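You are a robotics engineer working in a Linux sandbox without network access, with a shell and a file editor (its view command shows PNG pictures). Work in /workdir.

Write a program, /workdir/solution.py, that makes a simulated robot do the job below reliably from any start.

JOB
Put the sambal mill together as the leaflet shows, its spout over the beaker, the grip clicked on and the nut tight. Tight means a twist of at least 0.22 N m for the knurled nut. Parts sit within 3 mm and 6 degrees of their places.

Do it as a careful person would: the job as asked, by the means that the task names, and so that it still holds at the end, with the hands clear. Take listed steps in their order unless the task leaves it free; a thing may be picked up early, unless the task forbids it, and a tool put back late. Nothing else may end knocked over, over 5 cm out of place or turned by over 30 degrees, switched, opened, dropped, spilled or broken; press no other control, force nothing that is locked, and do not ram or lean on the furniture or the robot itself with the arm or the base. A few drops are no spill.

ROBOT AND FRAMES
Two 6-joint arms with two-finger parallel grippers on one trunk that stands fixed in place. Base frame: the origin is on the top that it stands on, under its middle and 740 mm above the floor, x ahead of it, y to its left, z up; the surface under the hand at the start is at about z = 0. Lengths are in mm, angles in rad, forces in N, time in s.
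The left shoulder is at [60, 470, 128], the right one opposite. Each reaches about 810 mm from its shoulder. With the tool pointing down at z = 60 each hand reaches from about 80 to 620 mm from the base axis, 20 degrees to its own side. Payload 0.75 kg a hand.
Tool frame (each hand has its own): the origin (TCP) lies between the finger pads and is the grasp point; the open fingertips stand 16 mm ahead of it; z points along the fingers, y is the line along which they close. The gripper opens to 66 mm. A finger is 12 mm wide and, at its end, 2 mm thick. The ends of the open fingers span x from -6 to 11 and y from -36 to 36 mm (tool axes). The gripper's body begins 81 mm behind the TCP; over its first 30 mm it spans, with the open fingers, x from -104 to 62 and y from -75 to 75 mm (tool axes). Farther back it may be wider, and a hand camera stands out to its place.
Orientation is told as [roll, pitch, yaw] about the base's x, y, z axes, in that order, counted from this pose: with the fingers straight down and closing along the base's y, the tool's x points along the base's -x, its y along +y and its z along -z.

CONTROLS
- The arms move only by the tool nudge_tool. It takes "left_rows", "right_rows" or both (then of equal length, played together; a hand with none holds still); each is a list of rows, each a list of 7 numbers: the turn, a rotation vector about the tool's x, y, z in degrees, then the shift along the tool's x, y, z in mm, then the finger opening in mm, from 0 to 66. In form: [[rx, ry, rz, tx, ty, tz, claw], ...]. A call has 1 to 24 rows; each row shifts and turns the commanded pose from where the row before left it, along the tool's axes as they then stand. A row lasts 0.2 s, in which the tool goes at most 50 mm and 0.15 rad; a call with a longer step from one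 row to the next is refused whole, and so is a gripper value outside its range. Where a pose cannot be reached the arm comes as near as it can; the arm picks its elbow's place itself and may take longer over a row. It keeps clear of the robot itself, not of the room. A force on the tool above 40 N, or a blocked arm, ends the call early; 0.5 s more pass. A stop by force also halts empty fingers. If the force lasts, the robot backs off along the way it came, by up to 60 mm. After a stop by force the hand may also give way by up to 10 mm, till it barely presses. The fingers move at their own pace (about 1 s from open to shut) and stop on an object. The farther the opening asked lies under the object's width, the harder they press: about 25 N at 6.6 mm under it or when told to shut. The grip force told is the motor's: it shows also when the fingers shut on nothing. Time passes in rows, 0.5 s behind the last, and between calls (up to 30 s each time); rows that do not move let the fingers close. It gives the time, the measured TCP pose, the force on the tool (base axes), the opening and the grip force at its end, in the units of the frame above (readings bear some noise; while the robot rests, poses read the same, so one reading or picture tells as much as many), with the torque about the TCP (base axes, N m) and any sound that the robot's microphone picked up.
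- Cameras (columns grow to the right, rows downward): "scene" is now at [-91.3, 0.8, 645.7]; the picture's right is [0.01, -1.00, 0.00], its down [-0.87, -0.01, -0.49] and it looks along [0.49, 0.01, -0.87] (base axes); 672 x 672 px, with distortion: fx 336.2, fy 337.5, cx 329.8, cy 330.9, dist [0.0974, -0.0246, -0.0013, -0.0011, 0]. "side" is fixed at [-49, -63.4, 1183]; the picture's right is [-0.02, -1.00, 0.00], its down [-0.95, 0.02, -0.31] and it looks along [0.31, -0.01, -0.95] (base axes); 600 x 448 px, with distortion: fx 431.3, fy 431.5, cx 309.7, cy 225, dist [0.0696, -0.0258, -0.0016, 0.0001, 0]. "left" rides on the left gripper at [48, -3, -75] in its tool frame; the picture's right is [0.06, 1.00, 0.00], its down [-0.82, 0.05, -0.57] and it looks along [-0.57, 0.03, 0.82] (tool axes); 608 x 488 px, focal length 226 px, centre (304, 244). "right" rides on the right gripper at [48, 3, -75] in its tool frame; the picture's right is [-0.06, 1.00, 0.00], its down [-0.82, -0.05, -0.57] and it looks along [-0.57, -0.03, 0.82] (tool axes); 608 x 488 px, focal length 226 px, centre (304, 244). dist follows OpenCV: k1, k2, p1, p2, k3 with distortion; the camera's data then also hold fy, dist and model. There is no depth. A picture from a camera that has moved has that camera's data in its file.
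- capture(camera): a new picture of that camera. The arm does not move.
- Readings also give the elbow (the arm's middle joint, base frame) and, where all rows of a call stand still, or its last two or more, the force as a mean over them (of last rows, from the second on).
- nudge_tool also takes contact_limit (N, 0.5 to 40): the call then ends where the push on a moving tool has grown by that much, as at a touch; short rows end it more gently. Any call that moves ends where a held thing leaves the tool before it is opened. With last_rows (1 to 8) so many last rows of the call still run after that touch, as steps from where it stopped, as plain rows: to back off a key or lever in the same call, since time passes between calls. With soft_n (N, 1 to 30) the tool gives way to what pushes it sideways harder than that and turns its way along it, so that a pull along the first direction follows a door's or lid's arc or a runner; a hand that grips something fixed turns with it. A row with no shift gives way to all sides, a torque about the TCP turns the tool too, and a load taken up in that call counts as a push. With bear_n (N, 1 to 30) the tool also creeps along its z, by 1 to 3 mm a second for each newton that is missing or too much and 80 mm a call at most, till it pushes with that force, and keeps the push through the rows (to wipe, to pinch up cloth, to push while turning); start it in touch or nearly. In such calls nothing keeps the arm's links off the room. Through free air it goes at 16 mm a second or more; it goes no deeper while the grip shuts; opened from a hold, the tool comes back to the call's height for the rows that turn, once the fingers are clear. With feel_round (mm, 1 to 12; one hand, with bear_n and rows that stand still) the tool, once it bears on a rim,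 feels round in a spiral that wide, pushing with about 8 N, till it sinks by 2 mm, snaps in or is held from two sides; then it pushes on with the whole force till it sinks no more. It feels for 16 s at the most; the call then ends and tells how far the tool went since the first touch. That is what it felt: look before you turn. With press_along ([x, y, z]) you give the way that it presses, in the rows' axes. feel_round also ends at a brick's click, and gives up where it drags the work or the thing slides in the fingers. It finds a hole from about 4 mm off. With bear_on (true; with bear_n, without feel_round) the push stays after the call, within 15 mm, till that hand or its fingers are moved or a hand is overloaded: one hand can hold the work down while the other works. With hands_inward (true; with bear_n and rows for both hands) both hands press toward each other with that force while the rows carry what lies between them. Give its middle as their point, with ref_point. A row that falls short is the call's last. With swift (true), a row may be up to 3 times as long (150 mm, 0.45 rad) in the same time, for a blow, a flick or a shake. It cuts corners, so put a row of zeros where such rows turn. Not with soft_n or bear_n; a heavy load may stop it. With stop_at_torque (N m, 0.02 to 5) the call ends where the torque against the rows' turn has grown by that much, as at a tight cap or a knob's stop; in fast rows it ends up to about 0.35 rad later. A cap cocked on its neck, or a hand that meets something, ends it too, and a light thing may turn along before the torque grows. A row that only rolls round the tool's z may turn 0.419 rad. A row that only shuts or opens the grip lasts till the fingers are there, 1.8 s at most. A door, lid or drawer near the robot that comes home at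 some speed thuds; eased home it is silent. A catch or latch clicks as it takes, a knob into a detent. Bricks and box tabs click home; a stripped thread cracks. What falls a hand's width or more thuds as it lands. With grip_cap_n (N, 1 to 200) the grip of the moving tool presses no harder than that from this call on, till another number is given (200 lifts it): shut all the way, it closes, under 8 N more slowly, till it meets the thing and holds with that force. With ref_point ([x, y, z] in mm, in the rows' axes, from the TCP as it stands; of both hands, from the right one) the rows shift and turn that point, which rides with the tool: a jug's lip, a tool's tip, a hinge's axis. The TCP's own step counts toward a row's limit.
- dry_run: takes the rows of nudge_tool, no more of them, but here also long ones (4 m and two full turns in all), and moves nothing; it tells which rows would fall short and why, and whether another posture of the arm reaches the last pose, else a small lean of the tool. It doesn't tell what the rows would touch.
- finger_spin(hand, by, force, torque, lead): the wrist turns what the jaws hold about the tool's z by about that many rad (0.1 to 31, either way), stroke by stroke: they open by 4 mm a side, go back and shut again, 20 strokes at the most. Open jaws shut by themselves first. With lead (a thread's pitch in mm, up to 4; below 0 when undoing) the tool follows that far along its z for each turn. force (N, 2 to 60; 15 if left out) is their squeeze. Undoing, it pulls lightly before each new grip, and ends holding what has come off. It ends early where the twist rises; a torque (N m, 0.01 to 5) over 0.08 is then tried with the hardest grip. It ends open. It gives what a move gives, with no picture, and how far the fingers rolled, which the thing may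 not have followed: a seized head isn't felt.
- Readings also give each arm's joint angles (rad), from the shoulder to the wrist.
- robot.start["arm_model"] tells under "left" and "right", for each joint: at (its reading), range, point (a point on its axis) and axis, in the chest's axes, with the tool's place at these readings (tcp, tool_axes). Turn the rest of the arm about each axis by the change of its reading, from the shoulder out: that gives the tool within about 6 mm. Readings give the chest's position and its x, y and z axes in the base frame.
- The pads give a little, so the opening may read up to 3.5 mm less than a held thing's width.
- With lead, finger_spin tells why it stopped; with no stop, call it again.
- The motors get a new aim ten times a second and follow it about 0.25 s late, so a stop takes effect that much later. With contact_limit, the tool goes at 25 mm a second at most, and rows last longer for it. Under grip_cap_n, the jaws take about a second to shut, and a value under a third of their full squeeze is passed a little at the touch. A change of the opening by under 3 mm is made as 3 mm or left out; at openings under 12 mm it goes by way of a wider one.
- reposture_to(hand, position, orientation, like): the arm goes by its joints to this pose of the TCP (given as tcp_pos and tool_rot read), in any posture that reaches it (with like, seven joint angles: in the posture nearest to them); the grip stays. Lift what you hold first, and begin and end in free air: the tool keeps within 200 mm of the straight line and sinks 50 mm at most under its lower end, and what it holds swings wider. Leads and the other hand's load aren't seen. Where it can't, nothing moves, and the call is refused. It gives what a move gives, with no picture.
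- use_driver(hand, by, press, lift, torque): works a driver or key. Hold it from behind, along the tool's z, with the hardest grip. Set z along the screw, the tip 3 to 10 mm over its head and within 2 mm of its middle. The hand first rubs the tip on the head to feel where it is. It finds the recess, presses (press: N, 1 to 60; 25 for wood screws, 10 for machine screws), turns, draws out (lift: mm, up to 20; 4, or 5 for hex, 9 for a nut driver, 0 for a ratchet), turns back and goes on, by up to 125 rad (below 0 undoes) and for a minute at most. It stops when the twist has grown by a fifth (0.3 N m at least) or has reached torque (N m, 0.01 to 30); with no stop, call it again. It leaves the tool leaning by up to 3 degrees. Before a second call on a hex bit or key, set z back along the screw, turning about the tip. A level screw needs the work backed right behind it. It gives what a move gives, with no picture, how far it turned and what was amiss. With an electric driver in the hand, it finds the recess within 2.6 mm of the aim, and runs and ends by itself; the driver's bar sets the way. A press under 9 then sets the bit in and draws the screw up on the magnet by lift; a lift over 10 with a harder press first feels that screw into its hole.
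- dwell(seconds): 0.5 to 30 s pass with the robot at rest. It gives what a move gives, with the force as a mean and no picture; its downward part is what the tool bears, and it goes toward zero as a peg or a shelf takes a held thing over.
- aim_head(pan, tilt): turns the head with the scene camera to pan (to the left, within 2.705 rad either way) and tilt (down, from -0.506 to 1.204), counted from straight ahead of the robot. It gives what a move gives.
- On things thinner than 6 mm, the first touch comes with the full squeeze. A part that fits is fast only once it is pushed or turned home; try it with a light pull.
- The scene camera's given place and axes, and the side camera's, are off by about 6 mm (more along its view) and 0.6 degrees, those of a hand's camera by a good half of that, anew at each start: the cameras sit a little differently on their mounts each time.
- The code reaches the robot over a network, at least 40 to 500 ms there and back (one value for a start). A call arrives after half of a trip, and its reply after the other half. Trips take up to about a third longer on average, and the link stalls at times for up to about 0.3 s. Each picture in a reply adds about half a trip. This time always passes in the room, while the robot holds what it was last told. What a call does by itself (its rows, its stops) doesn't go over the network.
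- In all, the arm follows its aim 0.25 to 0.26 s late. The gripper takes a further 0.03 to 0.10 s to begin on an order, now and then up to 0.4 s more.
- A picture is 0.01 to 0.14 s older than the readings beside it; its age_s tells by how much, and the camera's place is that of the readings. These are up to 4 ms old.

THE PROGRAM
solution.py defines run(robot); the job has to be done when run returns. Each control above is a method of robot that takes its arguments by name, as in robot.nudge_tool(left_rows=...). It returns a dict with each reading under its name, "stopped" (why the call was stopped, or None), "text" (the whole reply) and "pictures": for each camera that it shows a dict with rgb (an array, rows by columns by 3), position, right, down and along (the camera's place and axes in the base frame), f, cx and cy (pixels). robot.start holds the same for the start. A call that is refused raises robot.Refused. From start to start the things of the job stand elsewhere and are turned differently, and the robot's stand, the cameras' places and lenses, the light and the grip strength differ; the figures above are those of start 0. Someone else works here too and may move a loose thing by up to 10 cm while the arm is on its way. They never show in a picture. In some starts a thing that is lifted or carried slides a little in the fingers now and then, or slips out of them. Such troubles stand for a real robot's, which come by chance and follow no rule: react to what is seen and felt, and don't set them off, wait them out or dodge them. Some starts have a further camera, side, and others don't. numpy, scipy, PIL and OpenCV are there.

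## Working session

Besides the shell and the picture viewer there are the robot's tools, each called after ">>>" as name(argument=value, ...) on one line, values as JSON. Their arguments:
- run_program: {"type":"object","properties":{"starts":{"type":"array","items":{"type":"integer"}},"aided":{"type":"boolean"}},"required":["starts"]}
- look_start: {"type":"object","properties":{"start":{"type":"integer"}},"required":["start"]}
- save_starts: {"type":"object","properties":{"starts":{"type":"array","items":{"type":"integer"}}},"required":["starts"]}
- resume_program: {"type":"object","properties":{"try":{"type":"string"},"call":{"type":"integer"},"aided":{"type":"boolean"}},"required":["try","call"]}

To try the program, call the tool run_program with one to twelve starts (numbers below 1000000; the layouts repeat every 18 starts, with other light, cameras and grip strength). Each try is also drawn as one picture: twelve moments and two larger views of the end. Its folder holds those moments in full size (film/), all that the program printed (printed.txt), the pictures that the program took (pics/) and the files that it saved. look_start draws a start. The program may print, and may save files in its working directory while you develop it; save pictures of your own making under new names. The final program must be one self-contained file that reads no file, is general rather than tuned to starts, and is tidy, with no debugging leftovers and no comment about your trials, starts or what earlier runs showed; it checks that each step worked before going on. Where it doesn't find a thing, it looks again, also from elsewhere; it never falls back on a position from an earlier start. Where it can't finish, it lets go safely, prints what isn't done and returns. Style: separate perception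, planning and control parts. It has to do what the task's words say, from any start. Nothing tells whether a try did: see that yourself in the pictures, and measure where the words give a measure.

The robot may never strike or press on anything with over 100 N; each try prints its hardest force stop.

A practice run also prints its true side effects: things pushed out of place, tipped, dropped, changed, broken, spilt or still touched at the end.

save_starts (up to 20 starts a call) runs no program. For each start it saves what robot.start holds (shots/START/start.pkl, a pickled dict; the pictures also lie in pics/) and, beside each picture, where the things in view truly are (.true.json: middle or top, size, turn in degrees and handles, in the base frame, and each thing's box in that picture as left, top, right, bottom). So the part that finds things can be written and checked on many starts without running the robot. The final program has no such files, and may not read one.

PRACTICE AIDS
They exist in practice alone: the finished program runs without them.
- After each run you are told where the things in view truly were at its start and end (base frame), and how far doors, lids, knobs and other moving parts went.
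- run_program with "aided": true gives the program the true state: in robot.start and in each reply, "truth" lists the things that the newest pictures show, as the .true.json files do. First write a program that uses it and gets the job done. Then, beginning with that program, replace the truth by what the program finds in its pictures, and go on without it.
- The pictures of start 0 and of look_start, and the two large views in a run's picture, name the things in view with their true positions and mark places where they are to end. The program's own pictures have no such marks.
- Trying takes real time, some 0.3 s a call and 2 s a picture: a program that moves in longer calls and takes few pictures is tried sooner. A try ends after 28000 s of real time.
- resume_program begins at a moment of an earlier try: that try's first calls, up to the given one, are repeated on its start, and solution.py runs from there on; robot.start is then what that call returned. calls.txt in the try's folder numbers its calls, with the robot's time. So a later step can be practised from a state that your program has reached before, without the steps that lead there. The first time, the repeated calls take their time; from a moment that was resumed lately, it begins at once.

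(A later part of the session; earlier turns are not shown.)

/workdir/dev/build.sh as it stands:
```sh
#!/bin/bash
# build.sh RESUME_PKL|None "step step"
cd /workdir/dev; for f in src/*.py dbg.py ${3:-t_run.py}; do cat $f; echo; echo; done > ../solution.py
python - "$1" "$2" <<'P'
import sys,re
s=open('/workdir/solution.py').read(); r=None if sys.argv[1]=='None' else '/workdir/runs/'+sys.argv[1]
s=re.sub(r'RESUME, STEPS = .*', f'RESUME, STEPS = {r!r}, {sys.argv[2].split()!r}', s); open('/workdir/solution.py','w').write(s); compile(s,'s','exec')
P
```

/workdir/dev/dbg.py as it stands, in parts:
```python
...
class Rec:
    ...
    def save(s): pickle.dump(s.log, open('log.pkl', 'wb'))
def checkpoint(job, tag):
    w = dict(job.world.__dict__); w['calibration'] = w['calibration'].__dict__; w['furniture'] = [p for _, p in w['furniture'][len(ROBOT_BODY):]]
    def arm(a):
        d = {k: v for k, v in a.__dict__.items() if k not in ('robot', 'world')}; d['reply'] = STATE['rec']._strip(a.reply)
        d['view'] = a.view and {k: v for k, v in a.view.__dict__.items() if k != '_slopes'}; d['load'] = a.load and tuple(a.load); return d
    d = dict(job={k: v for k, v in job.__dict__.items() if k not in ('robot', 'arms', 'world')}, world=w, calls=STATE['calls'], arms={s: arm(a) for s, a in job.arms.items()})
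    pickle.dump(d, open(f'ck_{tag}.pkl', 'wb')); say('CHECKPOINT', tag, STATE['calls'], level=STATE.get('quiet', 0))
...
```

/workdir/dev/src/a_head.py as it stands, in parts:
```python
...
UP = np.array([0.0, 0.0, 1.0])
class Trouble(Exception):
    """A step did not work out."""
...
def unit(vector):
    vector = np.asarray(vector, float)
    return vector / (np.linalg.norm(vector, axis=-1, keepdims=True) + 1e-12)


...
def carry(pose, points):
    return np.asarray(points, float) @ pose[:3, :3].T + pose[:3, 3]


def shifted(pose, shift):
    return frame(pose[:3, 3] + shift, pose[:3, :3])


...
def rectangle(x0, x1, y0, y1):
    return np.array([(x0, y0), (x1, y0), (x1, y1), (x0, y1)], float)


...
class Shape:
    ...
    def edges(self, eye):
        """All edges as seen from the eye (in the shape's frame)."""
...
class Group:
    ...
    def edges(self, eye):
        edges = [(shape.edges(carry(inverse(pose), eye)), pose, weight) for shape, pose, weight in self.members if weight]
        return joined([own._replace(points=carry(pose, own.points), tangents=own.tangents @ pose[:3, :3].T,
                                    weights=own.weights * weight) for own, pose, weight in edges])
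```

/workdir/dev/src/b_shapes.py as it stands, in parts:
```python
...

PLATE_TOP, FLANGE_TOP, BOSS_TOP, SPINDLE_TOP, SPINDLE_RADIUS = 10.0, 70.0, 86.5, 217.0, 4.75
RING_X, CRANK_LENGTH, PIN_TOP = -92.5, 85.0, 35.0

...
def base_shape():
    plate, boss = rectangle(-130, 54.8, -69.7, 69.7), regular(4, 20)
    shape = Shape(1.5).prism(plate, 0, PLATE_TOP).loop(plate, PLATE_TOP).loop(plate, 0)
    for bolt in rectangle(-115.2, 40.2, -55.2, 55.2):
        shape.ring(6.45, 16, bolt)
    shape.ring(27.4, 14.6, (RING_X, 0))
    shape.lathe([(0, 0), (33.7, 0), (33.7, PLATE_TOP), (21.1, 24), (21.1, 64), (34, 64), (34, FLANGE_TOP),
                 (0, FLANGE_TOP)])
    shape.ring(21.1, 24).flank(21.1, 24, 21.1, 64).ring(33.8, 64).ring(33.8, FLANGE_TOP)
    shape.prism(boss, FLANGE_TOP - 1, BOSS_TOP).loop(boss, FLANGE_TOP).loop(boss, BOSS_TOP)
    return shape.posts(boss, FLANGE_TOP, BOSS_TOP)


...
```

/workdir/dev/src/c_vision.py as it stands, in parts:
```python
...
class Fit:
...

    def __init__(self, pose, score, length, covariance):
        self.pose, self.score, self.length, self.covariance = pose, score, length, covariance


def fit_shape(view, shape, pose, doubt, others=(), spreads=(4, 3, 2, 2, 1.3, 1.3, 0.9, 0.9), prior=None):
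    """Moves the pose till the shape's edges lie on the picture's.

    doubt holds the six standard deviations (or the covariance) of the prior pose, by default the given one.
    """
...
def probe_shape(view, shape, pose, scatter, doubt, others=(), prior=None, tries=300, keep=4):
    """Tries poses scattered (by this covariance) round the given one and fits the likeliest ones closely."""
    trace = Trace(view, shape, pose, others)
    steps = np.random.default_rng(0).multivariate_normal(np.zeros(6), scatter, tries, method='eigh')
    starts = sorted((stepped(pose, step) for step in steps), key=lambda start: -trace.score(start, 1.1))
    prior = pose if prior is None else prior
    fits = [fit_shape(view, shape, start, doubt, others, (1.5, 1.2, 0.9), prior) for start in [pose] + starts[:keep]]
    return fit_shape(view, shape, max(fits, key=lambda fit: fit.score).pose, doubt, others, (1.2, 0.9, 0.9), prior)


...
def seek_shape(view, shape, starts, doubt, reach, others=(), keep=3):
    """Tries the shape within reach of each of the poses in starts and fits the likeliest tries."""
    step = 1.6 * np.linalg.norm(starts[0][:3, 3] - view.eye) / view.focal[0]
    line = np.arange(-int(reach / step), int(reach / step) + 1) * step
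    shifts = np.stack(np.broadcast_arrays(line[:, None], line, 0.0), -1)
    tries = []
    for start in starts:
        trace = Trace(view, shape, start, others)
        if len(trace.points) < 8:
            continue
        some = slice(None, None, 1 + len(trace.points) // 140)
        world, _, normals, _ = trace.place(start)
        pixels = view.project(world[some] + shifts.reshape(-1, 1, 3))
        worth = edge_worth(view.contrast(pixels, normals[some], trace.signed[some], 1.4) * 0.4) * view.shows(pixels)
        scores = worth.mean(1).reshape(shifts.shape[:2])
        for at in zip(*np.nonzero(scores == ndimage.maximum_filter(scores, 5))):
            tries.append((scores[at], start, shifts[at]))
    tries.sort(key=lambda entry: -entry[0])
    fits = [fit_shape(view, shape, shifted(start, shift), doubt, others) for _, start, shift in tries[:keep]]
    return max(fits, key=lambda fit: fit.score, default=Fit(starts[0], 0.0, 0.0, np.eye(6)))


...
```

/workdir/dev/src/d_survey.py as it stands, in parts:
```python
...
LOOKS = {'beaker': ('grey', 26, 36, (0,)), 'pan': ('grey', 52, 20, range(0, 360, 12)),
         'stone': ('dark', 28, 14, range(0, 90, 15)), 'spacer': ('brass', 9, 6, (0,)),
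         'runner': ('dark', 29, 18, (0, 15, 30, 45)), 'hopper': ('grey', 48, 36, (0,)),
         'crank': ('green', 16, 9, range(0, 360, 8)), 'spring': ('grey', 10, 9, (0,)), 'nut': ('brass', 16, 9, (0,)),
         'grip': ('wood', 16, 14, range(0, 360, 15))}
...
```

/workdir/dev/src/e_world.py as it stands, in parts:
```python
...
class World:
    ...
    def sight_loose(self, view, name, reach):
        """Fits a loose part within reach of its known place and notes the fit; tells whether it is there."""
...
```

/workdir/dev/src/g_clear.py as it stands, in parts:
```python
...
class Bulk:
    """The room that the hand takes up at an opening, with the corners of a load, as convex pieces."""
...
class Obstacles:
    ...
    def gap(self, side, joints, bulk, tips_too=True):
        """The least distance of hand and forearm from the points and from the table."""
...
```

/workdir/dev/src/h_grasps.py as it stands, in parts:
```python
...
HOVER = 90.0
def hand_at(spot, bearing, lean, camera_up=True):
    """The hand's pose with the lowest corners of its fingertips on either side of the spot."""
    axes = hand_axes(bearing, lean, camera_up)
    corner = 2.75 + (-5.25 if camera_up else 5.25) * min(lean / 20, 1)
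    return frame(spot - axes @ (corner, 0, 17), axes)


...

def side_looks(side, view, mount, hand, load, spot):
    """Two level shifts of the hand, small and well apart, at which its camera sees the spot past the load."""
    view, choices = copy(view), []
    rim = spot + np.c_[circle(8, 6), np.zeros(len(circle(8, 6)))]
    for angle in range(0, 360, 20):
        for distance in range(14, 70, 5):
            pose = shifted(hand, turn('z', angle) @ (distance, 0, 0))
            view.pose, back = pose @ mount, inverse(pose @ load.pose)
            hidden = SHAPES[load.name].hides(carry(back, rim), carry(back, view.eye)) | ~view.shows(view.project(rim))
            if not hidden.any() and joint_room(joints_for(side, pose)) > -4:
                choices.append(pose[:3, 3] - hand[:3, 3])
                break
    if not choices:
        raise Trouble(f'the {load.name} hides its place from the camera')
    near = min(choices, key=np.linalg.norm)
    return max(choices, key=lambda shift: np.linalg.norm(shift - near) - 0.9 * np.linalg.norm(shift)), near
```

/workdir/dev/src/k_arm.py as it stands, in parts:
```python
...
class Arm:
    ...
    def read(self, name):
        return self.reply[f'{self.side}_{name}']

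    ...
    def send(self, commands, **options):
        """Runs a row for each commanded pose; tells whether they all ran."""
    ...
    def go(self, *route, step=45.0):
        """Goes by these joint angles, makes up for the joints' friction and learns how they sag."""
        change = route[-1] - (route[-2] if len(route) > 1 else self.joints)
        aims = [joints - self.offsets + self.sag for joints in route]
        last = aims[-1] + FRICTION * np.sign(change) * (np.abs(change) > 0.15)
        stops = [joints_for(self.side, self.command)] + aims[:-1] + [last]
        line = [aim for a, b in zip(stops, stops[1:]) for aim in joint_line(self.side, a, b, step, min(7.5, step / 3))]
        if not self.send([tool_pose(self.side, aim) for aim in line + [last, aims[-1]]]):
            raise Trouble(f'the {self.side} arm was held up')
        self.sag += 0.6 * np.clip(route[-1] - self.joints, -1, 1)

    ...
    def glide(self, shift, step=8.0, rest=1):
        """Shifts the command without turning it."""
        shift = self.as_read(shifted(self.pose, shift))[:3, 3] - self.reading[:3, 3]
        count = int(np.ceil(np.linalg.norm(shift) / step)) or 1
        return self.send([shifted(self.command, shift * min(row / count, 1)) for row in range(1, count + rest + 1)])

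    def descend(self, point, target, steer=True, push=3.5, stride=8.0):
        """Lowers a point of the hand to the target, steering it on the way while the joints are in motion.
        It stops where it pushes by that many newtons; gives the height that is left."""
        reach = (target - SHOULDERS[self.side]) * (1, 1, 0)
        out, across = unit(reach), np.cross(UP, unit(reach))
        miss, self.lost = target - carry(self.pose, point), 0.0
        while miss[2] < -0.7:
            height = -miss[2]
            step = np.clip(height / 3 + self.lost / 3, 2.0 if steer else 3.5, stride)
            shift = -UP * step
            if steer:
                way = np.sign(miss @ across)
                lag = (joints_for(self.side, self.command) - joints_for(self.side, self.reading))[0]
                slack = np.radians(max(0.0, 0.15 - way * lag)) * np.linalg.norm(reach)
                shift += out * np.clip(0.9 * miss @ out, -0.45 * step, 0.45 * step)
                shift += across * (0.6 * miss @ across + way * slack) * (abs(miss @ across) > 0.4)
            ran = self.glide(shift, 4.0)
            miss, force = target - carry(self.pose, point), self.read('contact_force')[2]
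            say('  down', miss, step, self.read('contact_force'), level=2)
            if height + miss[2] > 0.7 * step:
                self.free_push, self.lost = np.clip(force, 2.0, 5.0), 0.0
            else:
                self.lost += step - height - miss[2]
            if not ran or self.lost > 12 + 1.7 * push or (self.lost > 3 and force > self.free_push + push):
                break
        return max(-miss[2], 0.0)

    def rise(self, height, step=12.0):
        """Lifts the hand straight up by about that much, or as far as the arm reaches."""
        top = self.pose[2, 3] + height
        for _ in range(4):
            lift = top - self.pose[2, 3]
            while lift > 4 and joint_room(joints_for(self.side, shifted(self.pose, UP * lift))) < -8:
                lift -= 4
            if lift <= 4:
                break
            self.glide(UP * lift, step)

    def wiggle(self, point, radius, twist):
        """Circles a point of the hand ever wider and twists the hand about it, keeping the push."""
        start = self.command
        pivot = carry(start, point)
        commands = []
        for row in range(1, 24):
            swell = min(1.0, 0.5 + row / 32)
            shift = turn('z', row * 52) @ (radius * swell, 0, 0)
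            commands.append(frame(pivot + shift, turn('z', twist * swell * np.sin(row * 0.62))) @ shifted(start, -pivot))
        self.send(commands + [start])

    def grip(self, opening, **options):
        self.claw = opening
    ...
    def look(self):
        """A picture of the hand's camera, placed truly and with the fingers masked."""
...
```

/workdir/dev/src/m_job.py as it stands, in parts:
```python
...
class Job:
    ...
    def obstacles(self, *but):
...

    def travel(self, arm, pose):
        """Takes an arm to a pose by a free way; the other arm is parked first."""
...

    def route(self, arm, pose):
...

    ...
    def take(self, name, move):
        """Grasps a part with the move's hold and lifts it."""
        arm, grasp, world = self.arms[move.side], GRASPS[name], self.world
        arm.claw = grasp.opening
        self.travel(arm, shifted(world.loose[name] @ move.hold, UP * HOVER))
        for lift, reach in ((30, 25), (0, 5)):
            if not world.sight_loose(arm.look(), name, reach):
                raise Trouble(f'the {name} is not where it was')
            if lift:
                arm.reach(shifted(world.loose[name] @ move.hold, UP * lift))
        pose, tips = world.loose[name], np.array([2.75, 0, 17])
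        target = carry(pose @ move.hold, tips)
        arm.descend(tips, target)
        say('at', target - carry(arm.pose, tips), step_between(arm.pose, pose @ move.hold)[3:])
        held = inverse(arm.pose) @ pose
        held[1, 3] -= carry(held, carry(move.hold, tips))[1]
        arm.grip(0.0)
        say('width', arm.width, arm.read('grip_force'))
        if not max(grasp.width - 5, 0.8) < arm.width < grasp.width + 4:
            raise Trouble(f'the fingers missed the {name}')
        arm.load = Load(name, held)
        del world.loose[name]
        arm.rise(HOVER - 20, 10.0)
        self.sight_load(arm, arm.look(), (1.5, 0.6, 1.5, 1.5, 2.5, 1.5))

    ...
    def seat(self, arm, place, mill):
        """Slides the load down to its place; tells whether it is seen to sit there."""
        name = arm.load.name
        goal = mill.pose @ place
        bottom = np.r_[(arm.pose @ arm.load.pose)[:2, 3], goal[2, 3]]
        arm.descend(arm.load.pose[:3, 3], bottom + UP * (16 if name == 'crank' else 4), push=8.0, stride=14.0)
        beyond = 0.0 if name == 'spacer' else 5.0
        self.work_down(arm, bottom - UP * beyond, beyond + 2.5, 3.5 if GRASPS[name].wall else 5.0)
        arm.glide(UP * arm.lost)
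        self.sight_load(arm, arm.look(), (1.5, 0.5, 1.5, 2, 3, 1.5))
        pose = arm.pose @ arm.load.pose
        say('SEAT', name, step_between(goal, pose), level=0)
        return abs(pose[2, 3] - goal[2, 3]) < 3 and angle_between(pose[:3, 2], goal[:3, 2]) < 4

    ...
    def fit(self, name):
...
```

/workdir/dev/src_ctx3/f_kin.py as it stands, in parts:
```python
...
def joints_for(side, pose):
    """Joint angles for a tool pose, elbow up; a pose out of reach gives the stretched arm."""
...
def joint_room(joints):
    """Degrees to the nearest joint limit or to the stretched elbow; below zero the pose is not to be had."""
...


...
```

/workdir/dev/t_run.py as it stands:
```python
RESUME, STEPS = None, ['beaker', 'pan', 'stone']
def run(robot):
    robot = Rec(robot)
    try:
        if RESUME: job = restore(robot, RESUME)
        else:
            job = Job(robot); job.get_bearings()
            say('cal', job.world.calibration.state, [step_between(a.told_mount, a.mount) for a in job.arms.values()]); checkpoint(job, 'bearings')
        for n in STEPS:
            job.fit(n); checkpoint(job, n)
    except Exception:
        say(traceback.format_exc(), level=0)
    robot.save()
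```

```bash
cd /workdir/dev; grep -v seen ../runs/020_start0/log.txt | cut -c1-150 | head -120; python sh.py 020 90-125 size=300 cols=5
```

```text
[5] mill 0.66 1418.40 tip [ 1.03 -3.41 -2.21] [-0.46 -0.61 0.02]
[7] mill 0.71 1306.05 tip [ 2.9 4.8 -2.1] [-0.11 0.59 0.18]
[10] mill 0.62 1348.53 tip [0.82 0.13 0.49] [ 0.14 0.05 -0.54]
[13] mill 0.66 1307.63 tip [-0.39 2.07 -2.82] [-0.16 0.29 0.25]
[17] mill 0.74 1406.41 tip [-2.12 11.11 -0.93] [ 0.62 -2.52 2.48]
[20] mill 0.78 1365.10 tip [ 2.15 -4.11 -0.54] [-0.29 -0.45 -0.15]
[23] mill 0.79 1432.08 tip [ 2.61 -2.85 -1.03] [-0.32 0.31 -0.48]
[25] mill 0.77 1334.18 tip [ 0.2 -1.62 -1.77] [ 0.13 0.5 -0.19]
[25] cal [337.7 28.86 -0.07 -0.15 -0.12 -0.42 0.24 1.03 0.06 -0.74 -0.32 0.09 1.11 1.7 2.6 ] [[ 2.39 -4.2 -3.86 0. -0.13 -0.39] [ 0.06 1.09 -4.91 -0.1
[25] CHECKPOINT bearings 25
[28] plan beaker left 0.26 True [-27.2 11.09 120.27 37.46 39.1 95.23] [-77.9 22.73 99.68 33.52 49.15 96.75]
[31] part beaker 0.56 602.17 [2.55 0.06 0.26 0. 0. 0. ] [0.2 0.22 0.56]
[33] part beaker 0.64 887.52 [ 0.6 -0. 0.8 0. 0. 0. ] [0.14 0.14 0.16]
[34]   down [ -2.44 1.88 -27.15] 8.00 [ 1.1 -0.9 4.7]
[35]   down [ -0.54 1.32 -19.62] 8.00 [ 0.8 -1.1 3.7]
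[36]   down [ 0.03 0.8 -13.54] 6.54 [ 0.6 -1.9 3.7]
[37]   down [ 0.86 0.48 -8.85] 4.51 [ 0.9 -0.4 3.7]
[38]   down [ 0.7 0.4 -5.65] 2.95 [-0.2 -0.9 4.4]
[39]   down [ 0.41 0.4 -3.02] 2.00 [-0.8 -0.4 3.5]
[40]   down [-0.66 0.99 -0.55] 2.00 [ 1.2 -0.8 3.2]
[40] at [-0.66 0.99 -0.55] [0.6 0.99 0.11]
[41] width 52.20 24.50
[44]   firm/slid 0.77 0.77 [-0. 0. -0. 0. -0. 0.01]
[44] held beaker 0.77 919.34 [-0.45 -0.04 -0.16 0.5 -1.08 -0.02] [0.1 0.1 0.08 0.17 0.17 1.49]
[47]   firm/slid 0.65 0.65 [-0.01 -0. 0. -0. 0.01 -0. ]
[47] held beaker 0.65 920.82 [-0.13 -0.01 0.2 -0.12 0.34 -0. ] [0.1 0.13 0.08 0.21 0.17 0.7 ]
[47] mill 0.60 2300.35 tip [ 0.98 0.57 -1.03] [-0.2 0.02 0.06]
[47] over [[0. 0. 0.]] [ 0.61 -0.64 -1.22 -0.06 -0.27 0.05]
[49]   down [ -0.07 3.35 -24.31] 8.00 [-0.3 0.4 2.6]
[50]   down [ 0.36 2.01 -17.31] 8.00 [-0.8 -0.7 2.6]
[51]   down [ 0.46 0.32 -11.61] 5.77 [-0.5 -0.8 4.1]
[52]   down [ 0.13 0.26 -8.01] 3.87 [ 0.2 -2.3 2.2]
[53]   down [ 0.21 0.08 -5.51] 2.67 [-0.6 -0.9 2.8]
[54]   down [ 0.09 -0.1 -3.11] 2.00 [ 0.6 -1.5 4.4]
[55]   down [ 0.38 -0.48 -1.61] 2.00 [ 0.7 -2.1 3.7]
[56]   down [ 0.12 -0.14 1.5 ] 2.00 [-0.5 0.1 3.3]
[56] aimed [ 0.12 -0.14 1. 0.52 0.08 0.33]
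[57]   down [-0.4 0.89 -2.8 ] 3.50 [-0.6 0.2 4.8]
[58]   down [-1.31 1.72 -2.84] 3.50 [-1.4 -0.3 7.5]
[58] left -0.66 [-1.4 -0.3 7.5]
[59]   down [-0.27 0.66 -6.28] 3.50 [-2.3 0.7 10.5]
[60]   down [-0.54 1.14 -5.29] 3.50 [-2.9 4.1 13.5]
[60] left -2.21 [-2.9 4.1 13.5]
[62]   firm/slid 0.63 0.63 [-0. 0. 0. 0. 0. -0.15]
[62] held beaker 0.63 923.25 [-1.09 0.74 1.64 0.99 0.81 -0.01] [0.11 0.14 0.08 0.23 0.18 1.57]
[62] SEAT beaker [ 1.09 -1.3 1.9 -0.36 0.11 -0.38]
[67] mill 0.73 1493.94 tip [ 2.44 0.4 -1.56] [-0.16 0.44 0.01]
[67] fitted beaker [0.7 0.68 0.69] 715.82 [ 0.9 0.39 2.4 -0.31 -0.27 0.03] [0.2 0.22 0.29 0.32 0.28 4.8 ]
[67] PLACED beaker 0.70 [ 0.88 0.39 2.41 -0.31 -0.27 -0. ]
[67] CHECKPOINT beaker 67
[70] plan pan left 2.27 True [-29.21 38.54 80.95 -31.37 86.89 -46.09] [-72.86 23.63 92.47 43.49 68.95 74.06]
[72] part pan 0.65 802.36 [ 1.01 1.34 -1.78 -0. 0. 83.07] [0.21 0.13 0.39]
[75] part pan 0.50 1312.87 [ 1.55 -1.17 2.26 -0. -0. 4.86] [0.07 0.12 0.19]
[76]   down [ -1.38 2.12 -25.14] 8.00 [ 1.1 -1.2 3.7]
[77]   down [ -1.13 0.96 -18.65] 8.00 [ 0.7 -1. 5.5]
[78]   down [ -3.54 -0.59 -16.43] 6.22 [-0.8 1.6 10. ]
[78] at [ -3.54 -0.59 -16.43] [1.14 1.49 5.08]
[79] width 3.20 25.20
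[82]   firm/slid 0.34 0.42 [ 0.5 4.73 0.57 -4.25 -3.44 -1.68]
[82] held pan 0.34 986.83 [-0.35 2.27 -3.7 4.39 -1.08 -0.55] [0.11 0.23 0.33 0.32 0.34 1.07]
[86]   firm/slid 0.26 0.41 [-1.18 -1.25 -3.03 1.14 -2.16 -1.09]
[86] held pan 0.41 971.33 [-1.35 -1.32 -3.76 1.48 -1.29 -1.03] [0.26 0.12 0.32 0.3 0.27 1.7 ]
[86] mill 0.84 280.29 tip [-0.68 -1.29 -1.86] [-0.34 -0.09 0.2 ]
[86] over [[0. 0. 0.]] [-0.33 -0.06 2.73 -1.46 1.18 0.91]
[89]   down [ -0.9 0.46 -117.75] 14.00 [ 2.9 -8.2 2.7]
[90]   down [ -0.13 -0. -102.05] 14.00 [ 3.4 -9.9 2.1]
[91]   down [ 0.25 -0.87 -88.37] 14.00 [ 2.8 -7.4 0.3]
[92]   down [ -0.04 -0.13 -77.27] 14.00 [ 1.8 -6.4 0.9]
[93]   down [ -0.34 -0.33 -66.94] 14.00 [ 0.8 -3.4 1.2]
[94]   down [ -0.33 -0.26 -55.89] 14.00 [ 1.1 -1.3 1.9]
[95]   down [ -0.36 -0.12 -41.46] 14.00 [ 1.4 -0.7 2.9]
[96]   down [ -0.38 -0.89 -27.55] 13.82 [ 1. -0.8 1.6]
[97]   down [ -0.89 0.84 -18.77] 9.18 [ 1.5 -1.3 2.7]
[98]   down [ -0.58 -0.28 -11.95] 6.26 [ 0.5 -1.7 2.3]
[99]   down [-0.49 -0.15 -8.51] 3.98 [ 1.4 -1. 2.6]
[100]   down [-0.78 -1.02 -6.01] 2.84 [ 1.6 -0.5 2.8]
[101]   down [-0.42 -0.93 -3.21] 2.00 [0.9 0.5 0.9]
[102]   down [-0.41 0.19 -1.56] 2.00 [ 0.4 -0.8 1.5]
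[103]   down [-0.17 0.15 -0.05] 2.00 [ 2. -1. 2.3]
[104]   firm/slid 0.39 0.40 [-0.2 0.07 0.36 0.41 0.34 -0.56]
[104] held pan 0.39 934.26 [ 0.05 0.14 -0.62 0.45 0.21 0.03] [0.2 0.11 0.25 0.22 0.28 0.51]
[104] mill 0.64 1227.37 tip [-0.48 4.18 -2.25] [-0.32 -0.34 0.73]
[105]   down [ -0.24 1.2 -18.28] 8.00 [-0.3 -2.3 2.7]
[106]   down [ -0.47 -0.19 -13.71] 6.09 [-1. -1.5 3.1]
[107]   down [-0.76 -0.97 -8.13] 4.57 [0.3 0.7 2.9]
[108]   down [-0.97 -0.44 -5.93] 2.71 [ 0.3 -0.8 2.5]
[109]   down [-0.89 -0.6 -4.13] 2.00 [ 1.3 -1.1 1.5]
[110]   down [-0.51 0.32 -1.74] 2.00 [ 1.4 -0.4 2.6]
[111]   down [-0.77 0.12 -0.42] 2.00 [ 0.6 -0.3 2.8]
[111] aimed [-0.76 0.12 -0.92 0.55 0.38 0.28]
[112]   down [-0.85 -0.09 -7.64] 3.50 [-0.3 -0.8 4.6]
[113]   down [-1.18 0.11 -5.4 ] 3.50 [ 0. -0.1 3.9]
[114]   down [-1.42 1.43 -2.14] 3.50 [ 1. -1.7 3.9]
[115]   down [-1.48 1.17 0.06] 3.50 [-0.1 0.4 5.3]
[115] left -5.00 [-0.1 0.4 5.3]
[116]   down [ 0.12 -0.72 -1.56] 2.00 [0.3 1.2 5.1]
[117]   down [ 0.21 -0.84 0.8 ] 2.00 [-1.2 0.6 6. ]
[118]   down [ 0.13 -1.46 -5.3 ] 3.50 [-0.5 0.7 5.8]
[119]   down [-0.14 -1.88 -1.38] 3.50 [-2.1 2.2 6.2]
[120]   down [-0.07 -2.4 2.29] 3.50 [-1.9 1.1 6.3]
[120] left -7.50 [-1.9 1.1 6.3]
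[122]   firm/slid 0.13 0.15 [ 3.45 0.27 -8.18 0.73 -0.77 2.63]
[122] held pan 0.13 918.25 [-3.79 -3.36 1.19 -2.88 -0.53 -2.88] [0.45 0.18 0.69 0.47 0.82 1.15]
[122] Traceback (most recent call last):
  File "solution.py", line 1798, in run
    job.fit(n); checkpoint(job, n)
    ~~~~~~~^^^
  File "solution.py", line 1738, in fit
    return self.put(self.arms[move.side], move.goal)
           ~~~~~~~~^^^^^^^^^^^^^^^^^^^^^^^^^^^^^^^^^
  File "solution.py", line 1703, in put
    if mill and self.seat(arm, place, mill):
                ~~~~~~~~~^^^^^^^^^^^^^^^^^^
  File "solution.py", line 1686, in seat
    self.sight_load(arm, arm.look(), (1.5, 0.5, 1.5, 2, 3, 1.5))
    ~~~~~~~~~~~~~~~^^^^^^^^^^^^^^^^^^^^^^^^^^^^^^^^^^^^^^^^^^^^^
  File "solution.py", line 1570, in sight_load
    raise Trouble(f'the {name} does not sit in the fingers as it should')
<run_path>.Trouble: the pan does not sit in the fingers as it should
```

View /workdir/v/a.png

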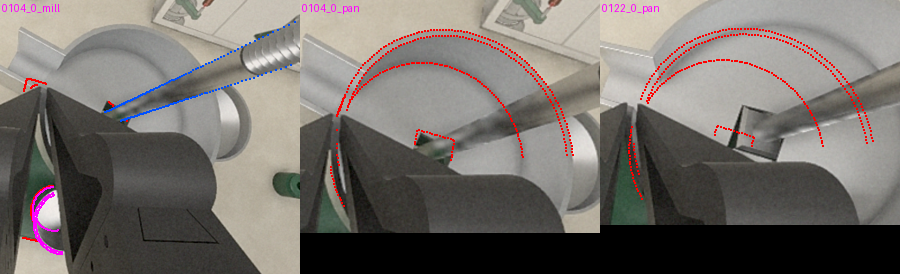

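```bash
cd /workdir/dev; python sh.py 020 72-82 size=400 cols=3 full=True; grep seen ../runs/020_start0/log.txt; cat ../runs/020_start0/calls.txt | sed -n '66,72p' | cut -c1-100
```

```text
[28]   seen beaker 0.51 [448.56 361.53 0.72]
[28]   seen crank 0.75 [ 349.39 -285.2 -0.54]
[28]   seen grip 0.69 [476.63 28.48 11.25]
[28]   seen hopper 0.42 [ 393.31 -118.67 -0.77]
[28]   seen nut 0.96 [ 179.48 -229.47 -0.4 ]
[28]   seen pan 0.52 [345.03 218.57 0.39]
[28]   seen runner 0.77 [ 240.03 -118.27 -0.21]
[28]   seen spacer 0.76 [233.77 312.63 0.14]
[28]   seen spring 0.37 [520. 125.78 0.31]
[28]   seen stone 0.87 [132.44 191.14 -0.12]
[70]   seen crank 0.74 [ 348.96 -285.01 -0.38]
[70]   seen grip 0.67 [476.34 29.36 11.11]
[70]   seen hopper 0.42 [ 394.2 -118.84 -1.85]
[70]   seen nut 0.96 [ 179.62 -229.66 -0.73]
[70]   seen pan 0.52 [344.81 218.5 0.71]
[70]   seen runner 0.76 [ 240.15 -118.43 -0.52]
[70]   seen spacer 0.76 [234.03 313.02 0.03]
[70]   seen spring 0.36 [520.38 126.13 0.38]
[70]   seen stone 0.87 [132.5 191.13 -0.21]
66 146.8 s nudge_tool
67 146.9 s capture
68 153.2 s nudge_tool
69 155.9 s nudge_tool
70 156.0 s capture
71 160.0 s nudge_tool
72 160.1 s capture
```

View /workdir/v/a.png

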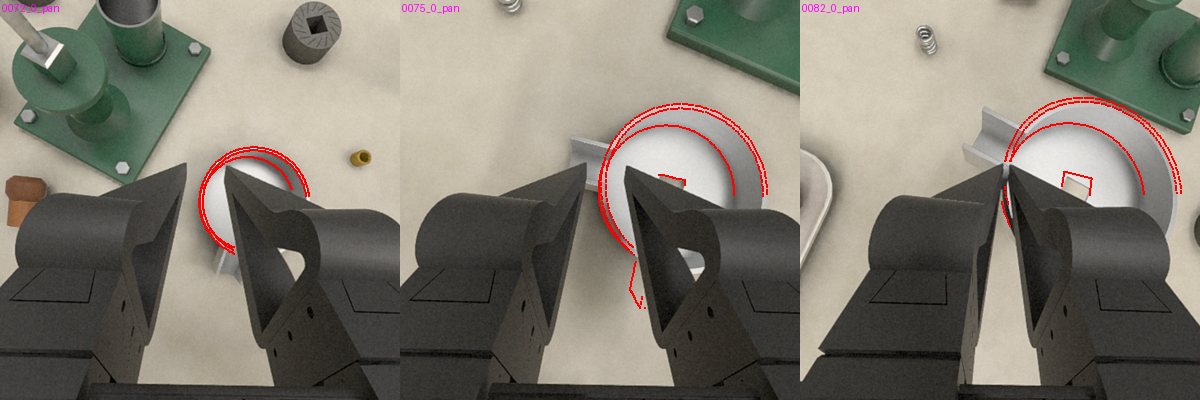

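```bash
cd /workdir/dev; python - <<'E'
def sub(p,*pairs):
    s=open(p).read()
    for a,b in zip(pairs[::2],pairs[1::2]):
        assert a in s,(p,a); s=s.replace(a,b)
    open(p,'w').write(s)
open('ed.py','w').write('''def sub(p,*pairs):
    p='/workdir/dev/'+p; s=open(p).read()
    for a,b in zip(pairs[::2],pairs[1::2]):
        assert a in s,(p,a); s=s.replace(a,b)
    open(p,'w').write(s)
def between(p,a,b,new):
    p='/workdir/dev/'+p; s=open(p).read(); i=s.index(a); j=s.index(b,i) if b else len(s); open(p,'w').write(s[:i]+new+s[j:])
''')
sub('src/b_shapes.py',"10.0, 70.0, 86.5, 217.0, 4.75","10.0, 70.0, 86.2, 216.0, 4.75","-92.5, 85.0","-92.1, 85.0","rectangle(-130, 54.8, -69.7, 69.7)","rectangle(-129.2, 54.4, -69.4, 69.4)","rectangle(-115.2, 40.2, -55.2, 55.2)","rectangle(-114.7, 40, -54.9, 54.9)")
sub('src/c_vision.py',"""length, covariance

""",'''length, covariance

    @property
    def evidence(self):
        """Unlike the score, this does not gain by hiding edges."""
        return (self.score - 0.3) * self.length

''',"    return max(fits, key=lambda fit: fit.score, default=","    return max(fits, key=lambda fit: fit.evidence, default=",
"scores = worth.mean(1).reshape(shifts.shape[:2])","scores = (worth.mean(1).reshape(shifts.shape[:2]) - 0.1) * trace.lengths.sum() ** 0.5",
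"max(fits, key=lambda fit: fit.score).pose","max(fits, key=lambda fit: fit.evidence).pose")
sub('src/k_arm.py',"miss, self.lost = target - carry(self.pose, point), 0.0\n        while miss[2] < -0.7:","miss = target - carry(self.pose, point)\n        while miss[2] < -0.7 and not self.held_up(push):",
"            if not ran or self.lost > 12 + 1.7 * push or (self.lost > 3 and force > self.free_push + push):\n","            if not ran:\n",
"    def rise(self",'''    def held_up(self, push):
        return self.lost > 12 + 1.7 * push or (self.lost > 3 and self.read('contact_force')[2] > self.free_push + push)

    def ease_off(self):
        """Takes back the push with which a descent has ended."""
        self.glide(UP * self.lost)
        self.lost = 0.0

    def rise(self''',
"        top = self.pose[2, 3] + height\n","        top, self.lost = self.pose[2, 3] + height, 0.0\n",
"        self.sag += 0.6","        self.lost = 0.0\n        self.sag += 0.6",
"        start = self.command\n        pivot","        start, height = self.command, self.pose[2, 3]\n        pivot",
"        self.send(commands + [start])\n","        self.send(commands + [start])\n        self.lost = max(self.lost - height + self.pose[2, 3], 0.0)\n")
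sub('src/m_job.py',"arm.glide(UP * arm.lost)","arm.ease_off()",
'''        self.travel(arm, shifted(world.loose[name] @ move.hold, UP * HOVER))
        for lift, reach in ((30, 25), (0, 5)):
            if not world.sight_loose(arm.look(), name, reach):
                raise Trouble(f'the {name} is not where it was')
            if lift:
                arm.reach(shifted(world.loose[name] @ move.hold, UP * lift))
''','''        self.travel(arm, lookout(arm.side, world.loose[name] @ move.hold, LOOKS[name][1], self.obstacles()))
        for lift, reach in ((30, 25), (0, 5)):
            if not world.sight_loose(arm.look(), name, reach):
                raise Trouble(f'the {name} is not where it was')
            if lift:
                self.route(arm, shifted(world.loose[name] @ move.hold, UP * (lift + 15)))
                arm.reach(shifted(world.loose[name] @ move.hold, UP * lift))
''',"        arm.descend(tips, target)\n","        if arm.descend(tips, target) > 3:\n            raise Trouble(f'something is in the way of the fingers at the {name}')\n")
s=open('src/h_grasps.py').read()
s=s.replace("def side_looks(",'''def lookout(side, hand, radius, obstacles):
    """A pose above a grasp, drawn back so far that the fingers do not hide a part of that radius."""
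    back = -unit(np.cross(UP, hand[:3, 1]))
    back *= np.sign(-back @ hand[:3, 0])
    for share in (1.0, 0.6, 0.3):
        pose = shifted(hand, UP * HOVER + back * share * (radius + 30))
        joints = joints_for(side, pose)
        if joint_room(joints) > 0 and obstacles.gap(side, joints, Bulk(66.0)) > 20:
            return pose
    return shifted(hand, UP * HOVER)


def side_looks(''')
open('src/h_grasps.py','w').write(s)
E
python - <<'E'
import sys; sys.path.insert(0,'/workdir/dev')
from tools import *
for up in (True,False):
    h=hand_at(np.zeros(3),0,28,up); print(h[:3,:3].round(2).T, 'cam',carry(h,(48,0,-75)),'along',h[:3,:3]@(-.57,0,.82))
E
```

```text
[[ 0.88 -0.    0.47]
 [-0.   -1.   -0.  ]
 [ 0.47  0.   -0.88]] cam [  1.4   -0.   104.94] along [-0.12  0.   -0.99]
[[-0.88  0.   -0.47]
 [ 0.    1.    0.  ]
 [ 0.47  0.   -0.88]] cam [-78.51   0.    62.45] along [ 0.89  0.   -0.46]
```

```bash
cd /workdir/dev; python - <<'E'
from ed import *
sub('src/h_grasps.py','''    back = -unit(np.cross(UP, hand[:3, 1]))
    back *= np.sign(-back @ hand[:3, 0])
''','''    back = -unit(hand[:3, 0] * (1, 1, 0))
''')
sub('t_run.py',"job.fit(n); checkpoint(job, n)","job.fit(n); checkpoint(job, n); robot.save()")
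E
./build.sh None "beaker pan stone spacer runner hopper crank spring"
```

```text
(no output)
```

>>> run_program(starts=[0], aided=true)

```text
start 0: the program ran to its end; ended at 700 s after 440 calls; force stops 0; side effects: none; picture: runs/021_start0/film.png
truly, at the start (base frame, mm): steel beaker middle [452.0, 362.0, 23.0], turned 81.0 degrees; spouted catch pan middle [360.0, 222.0, 14.0], turned 98.0 degrees; grooved bed stone middle [136.0, 192.0, 11.0], turned 44.0 degrees; brass spacer middle [237.0, 312.0, 5.0], turned 137.0 degrees; runner stone middle [242.0, -116.0, 40.0], turned -6.0 degrees; mill hopper middle [394.0, -116.0, 23.0], turned 91.0 degrees; crank arm middle [367.0, -318.0, 18.0], turned -66.0 degrees; pressure spring middle [522.0, 126.0, 9.0], turned -74.0 degrees; knurled nut middle [182.0, -227.0, 8.0], turned -113.0 degrees; wooden crank grip middle [456.0, 21.0, 14.0], turned 23.0 degrees; leaflet middle [625.0, -262.0, 133.0], turned -91.0 degrees
truly, at the end (base frame, mm): steel beaker middle [250.0, 31.0, 33.0], turned 51.0 degrees; spouted catch pan middle [328.0, 30.0, 84.0], turned -90.0 degrees; grooved bed stone middle [341.0, 30.0, 85.0], turned 90.0 degrees; brass spacer middle [341.0, 30.0, 92.0], turned 165.0 degrees; runner stone middle [341.0, 30.0, 137.0], turned -12.0 degrees; mill hopper middle [394.0, -116.0, 23.0], turned 91.0 degrees; crank arm middle [367.0, -318.0, 18.0], turned -66.0 degrees; pressure spring middle [522.0, 126.0, 9.0], turned -74.0 degrees; knurled nut middle [182.0, -227.0, 8.0], turned -113.0 degrees; wooden crank grip middle [456.0, 21.0, 14.0], turned 23.0 degrees; tomato middle [586.0, 335.0, 25.0], turned -10.0 degrees; leaflet middle [625.0, -262.0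, 133.0], turned -91.0 degrees
[25] CHECKPOINT bearings 25
[62] SEAT beaker [ 1.36 -0.25 1.05 -0.72 -0.23 0.18]
[67] PLACED beaker 0.68 [ 0.95 0.69 1.29 -0.25 -0.78 0. ]
[67] CHECKPOINT beaker 67
[125] SEAT pan [ 0.18 -0.37 3.43 -2. -1.31 0.31]
[162] SEAT pan [ 0.18 -1.32 3.4 -1.85 -1.03 0.43]
[198] SEAT pan [ 0.25 0.01 2.13 -1.2 -0.81 0.24]
[203] PLACED pan 0.57 [ 0.63 0.03 -0.19 -0.66 -0.92 0.62]
[203] CHECKPOINT pan 203
[259] SEAT stone [-0.19 -0.29 -0.12 -0.73 -0.79 0.43]
[264] PLACED stone 0.81 [-0.27 -0.09 -1.68 0.27 -0.95 -0.42]
[264] CHECKPOINT stone 264
[317] SEAT spacer [-1.56 -2.42 -2.22 -9.05 4.88 0.03]
[355] SEAT spacer [-0.77 -1.45 -2.41 -2.62 -1.94 1.47]
[360] PLACED spacer 0.90 [-0.1 -0.47 0.41 -0.67 0.3 0. ]
[360] CHECKPOINT spacer 360
[440] Traceback (most recent call last):
  File "solution.py", line 1826, in run
    job.fit(n); checkpoint(job, n); robot.save()
    ~~~~~~~^^^
  File "solution.py", line 1766, in fit
    return self.put(self.arms[move.side], move.goal)
           ~~~~~~~~^^^^^^^^^^^^^^^^^^^^^^^^^^^^^^^^^
  File "solution.py", line 1731, in put
    if mill and self.seat(arm, place, mill):
                ~~~~~~~~~^^^^^^^^^^^^^^^^^^
  File "solution.py", line 1714, in seat
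    self.sight_load(arm, arm.look(), (1.5, 0.5, 1.5, 2, 3, 1.5))
    ~~~~~~~~~~~~~~~^^^^^^^^^^^^^^^^^^^^^^^^^^^^^^^^^^^^^^^^^^^^^
  File "solution.py", line 1596, in sight_load
    raise Trouble(f'the {name} does not sit in the fingers as it should')
<run_path>.Trouble: the runner does not sit in the fingers as it should
```

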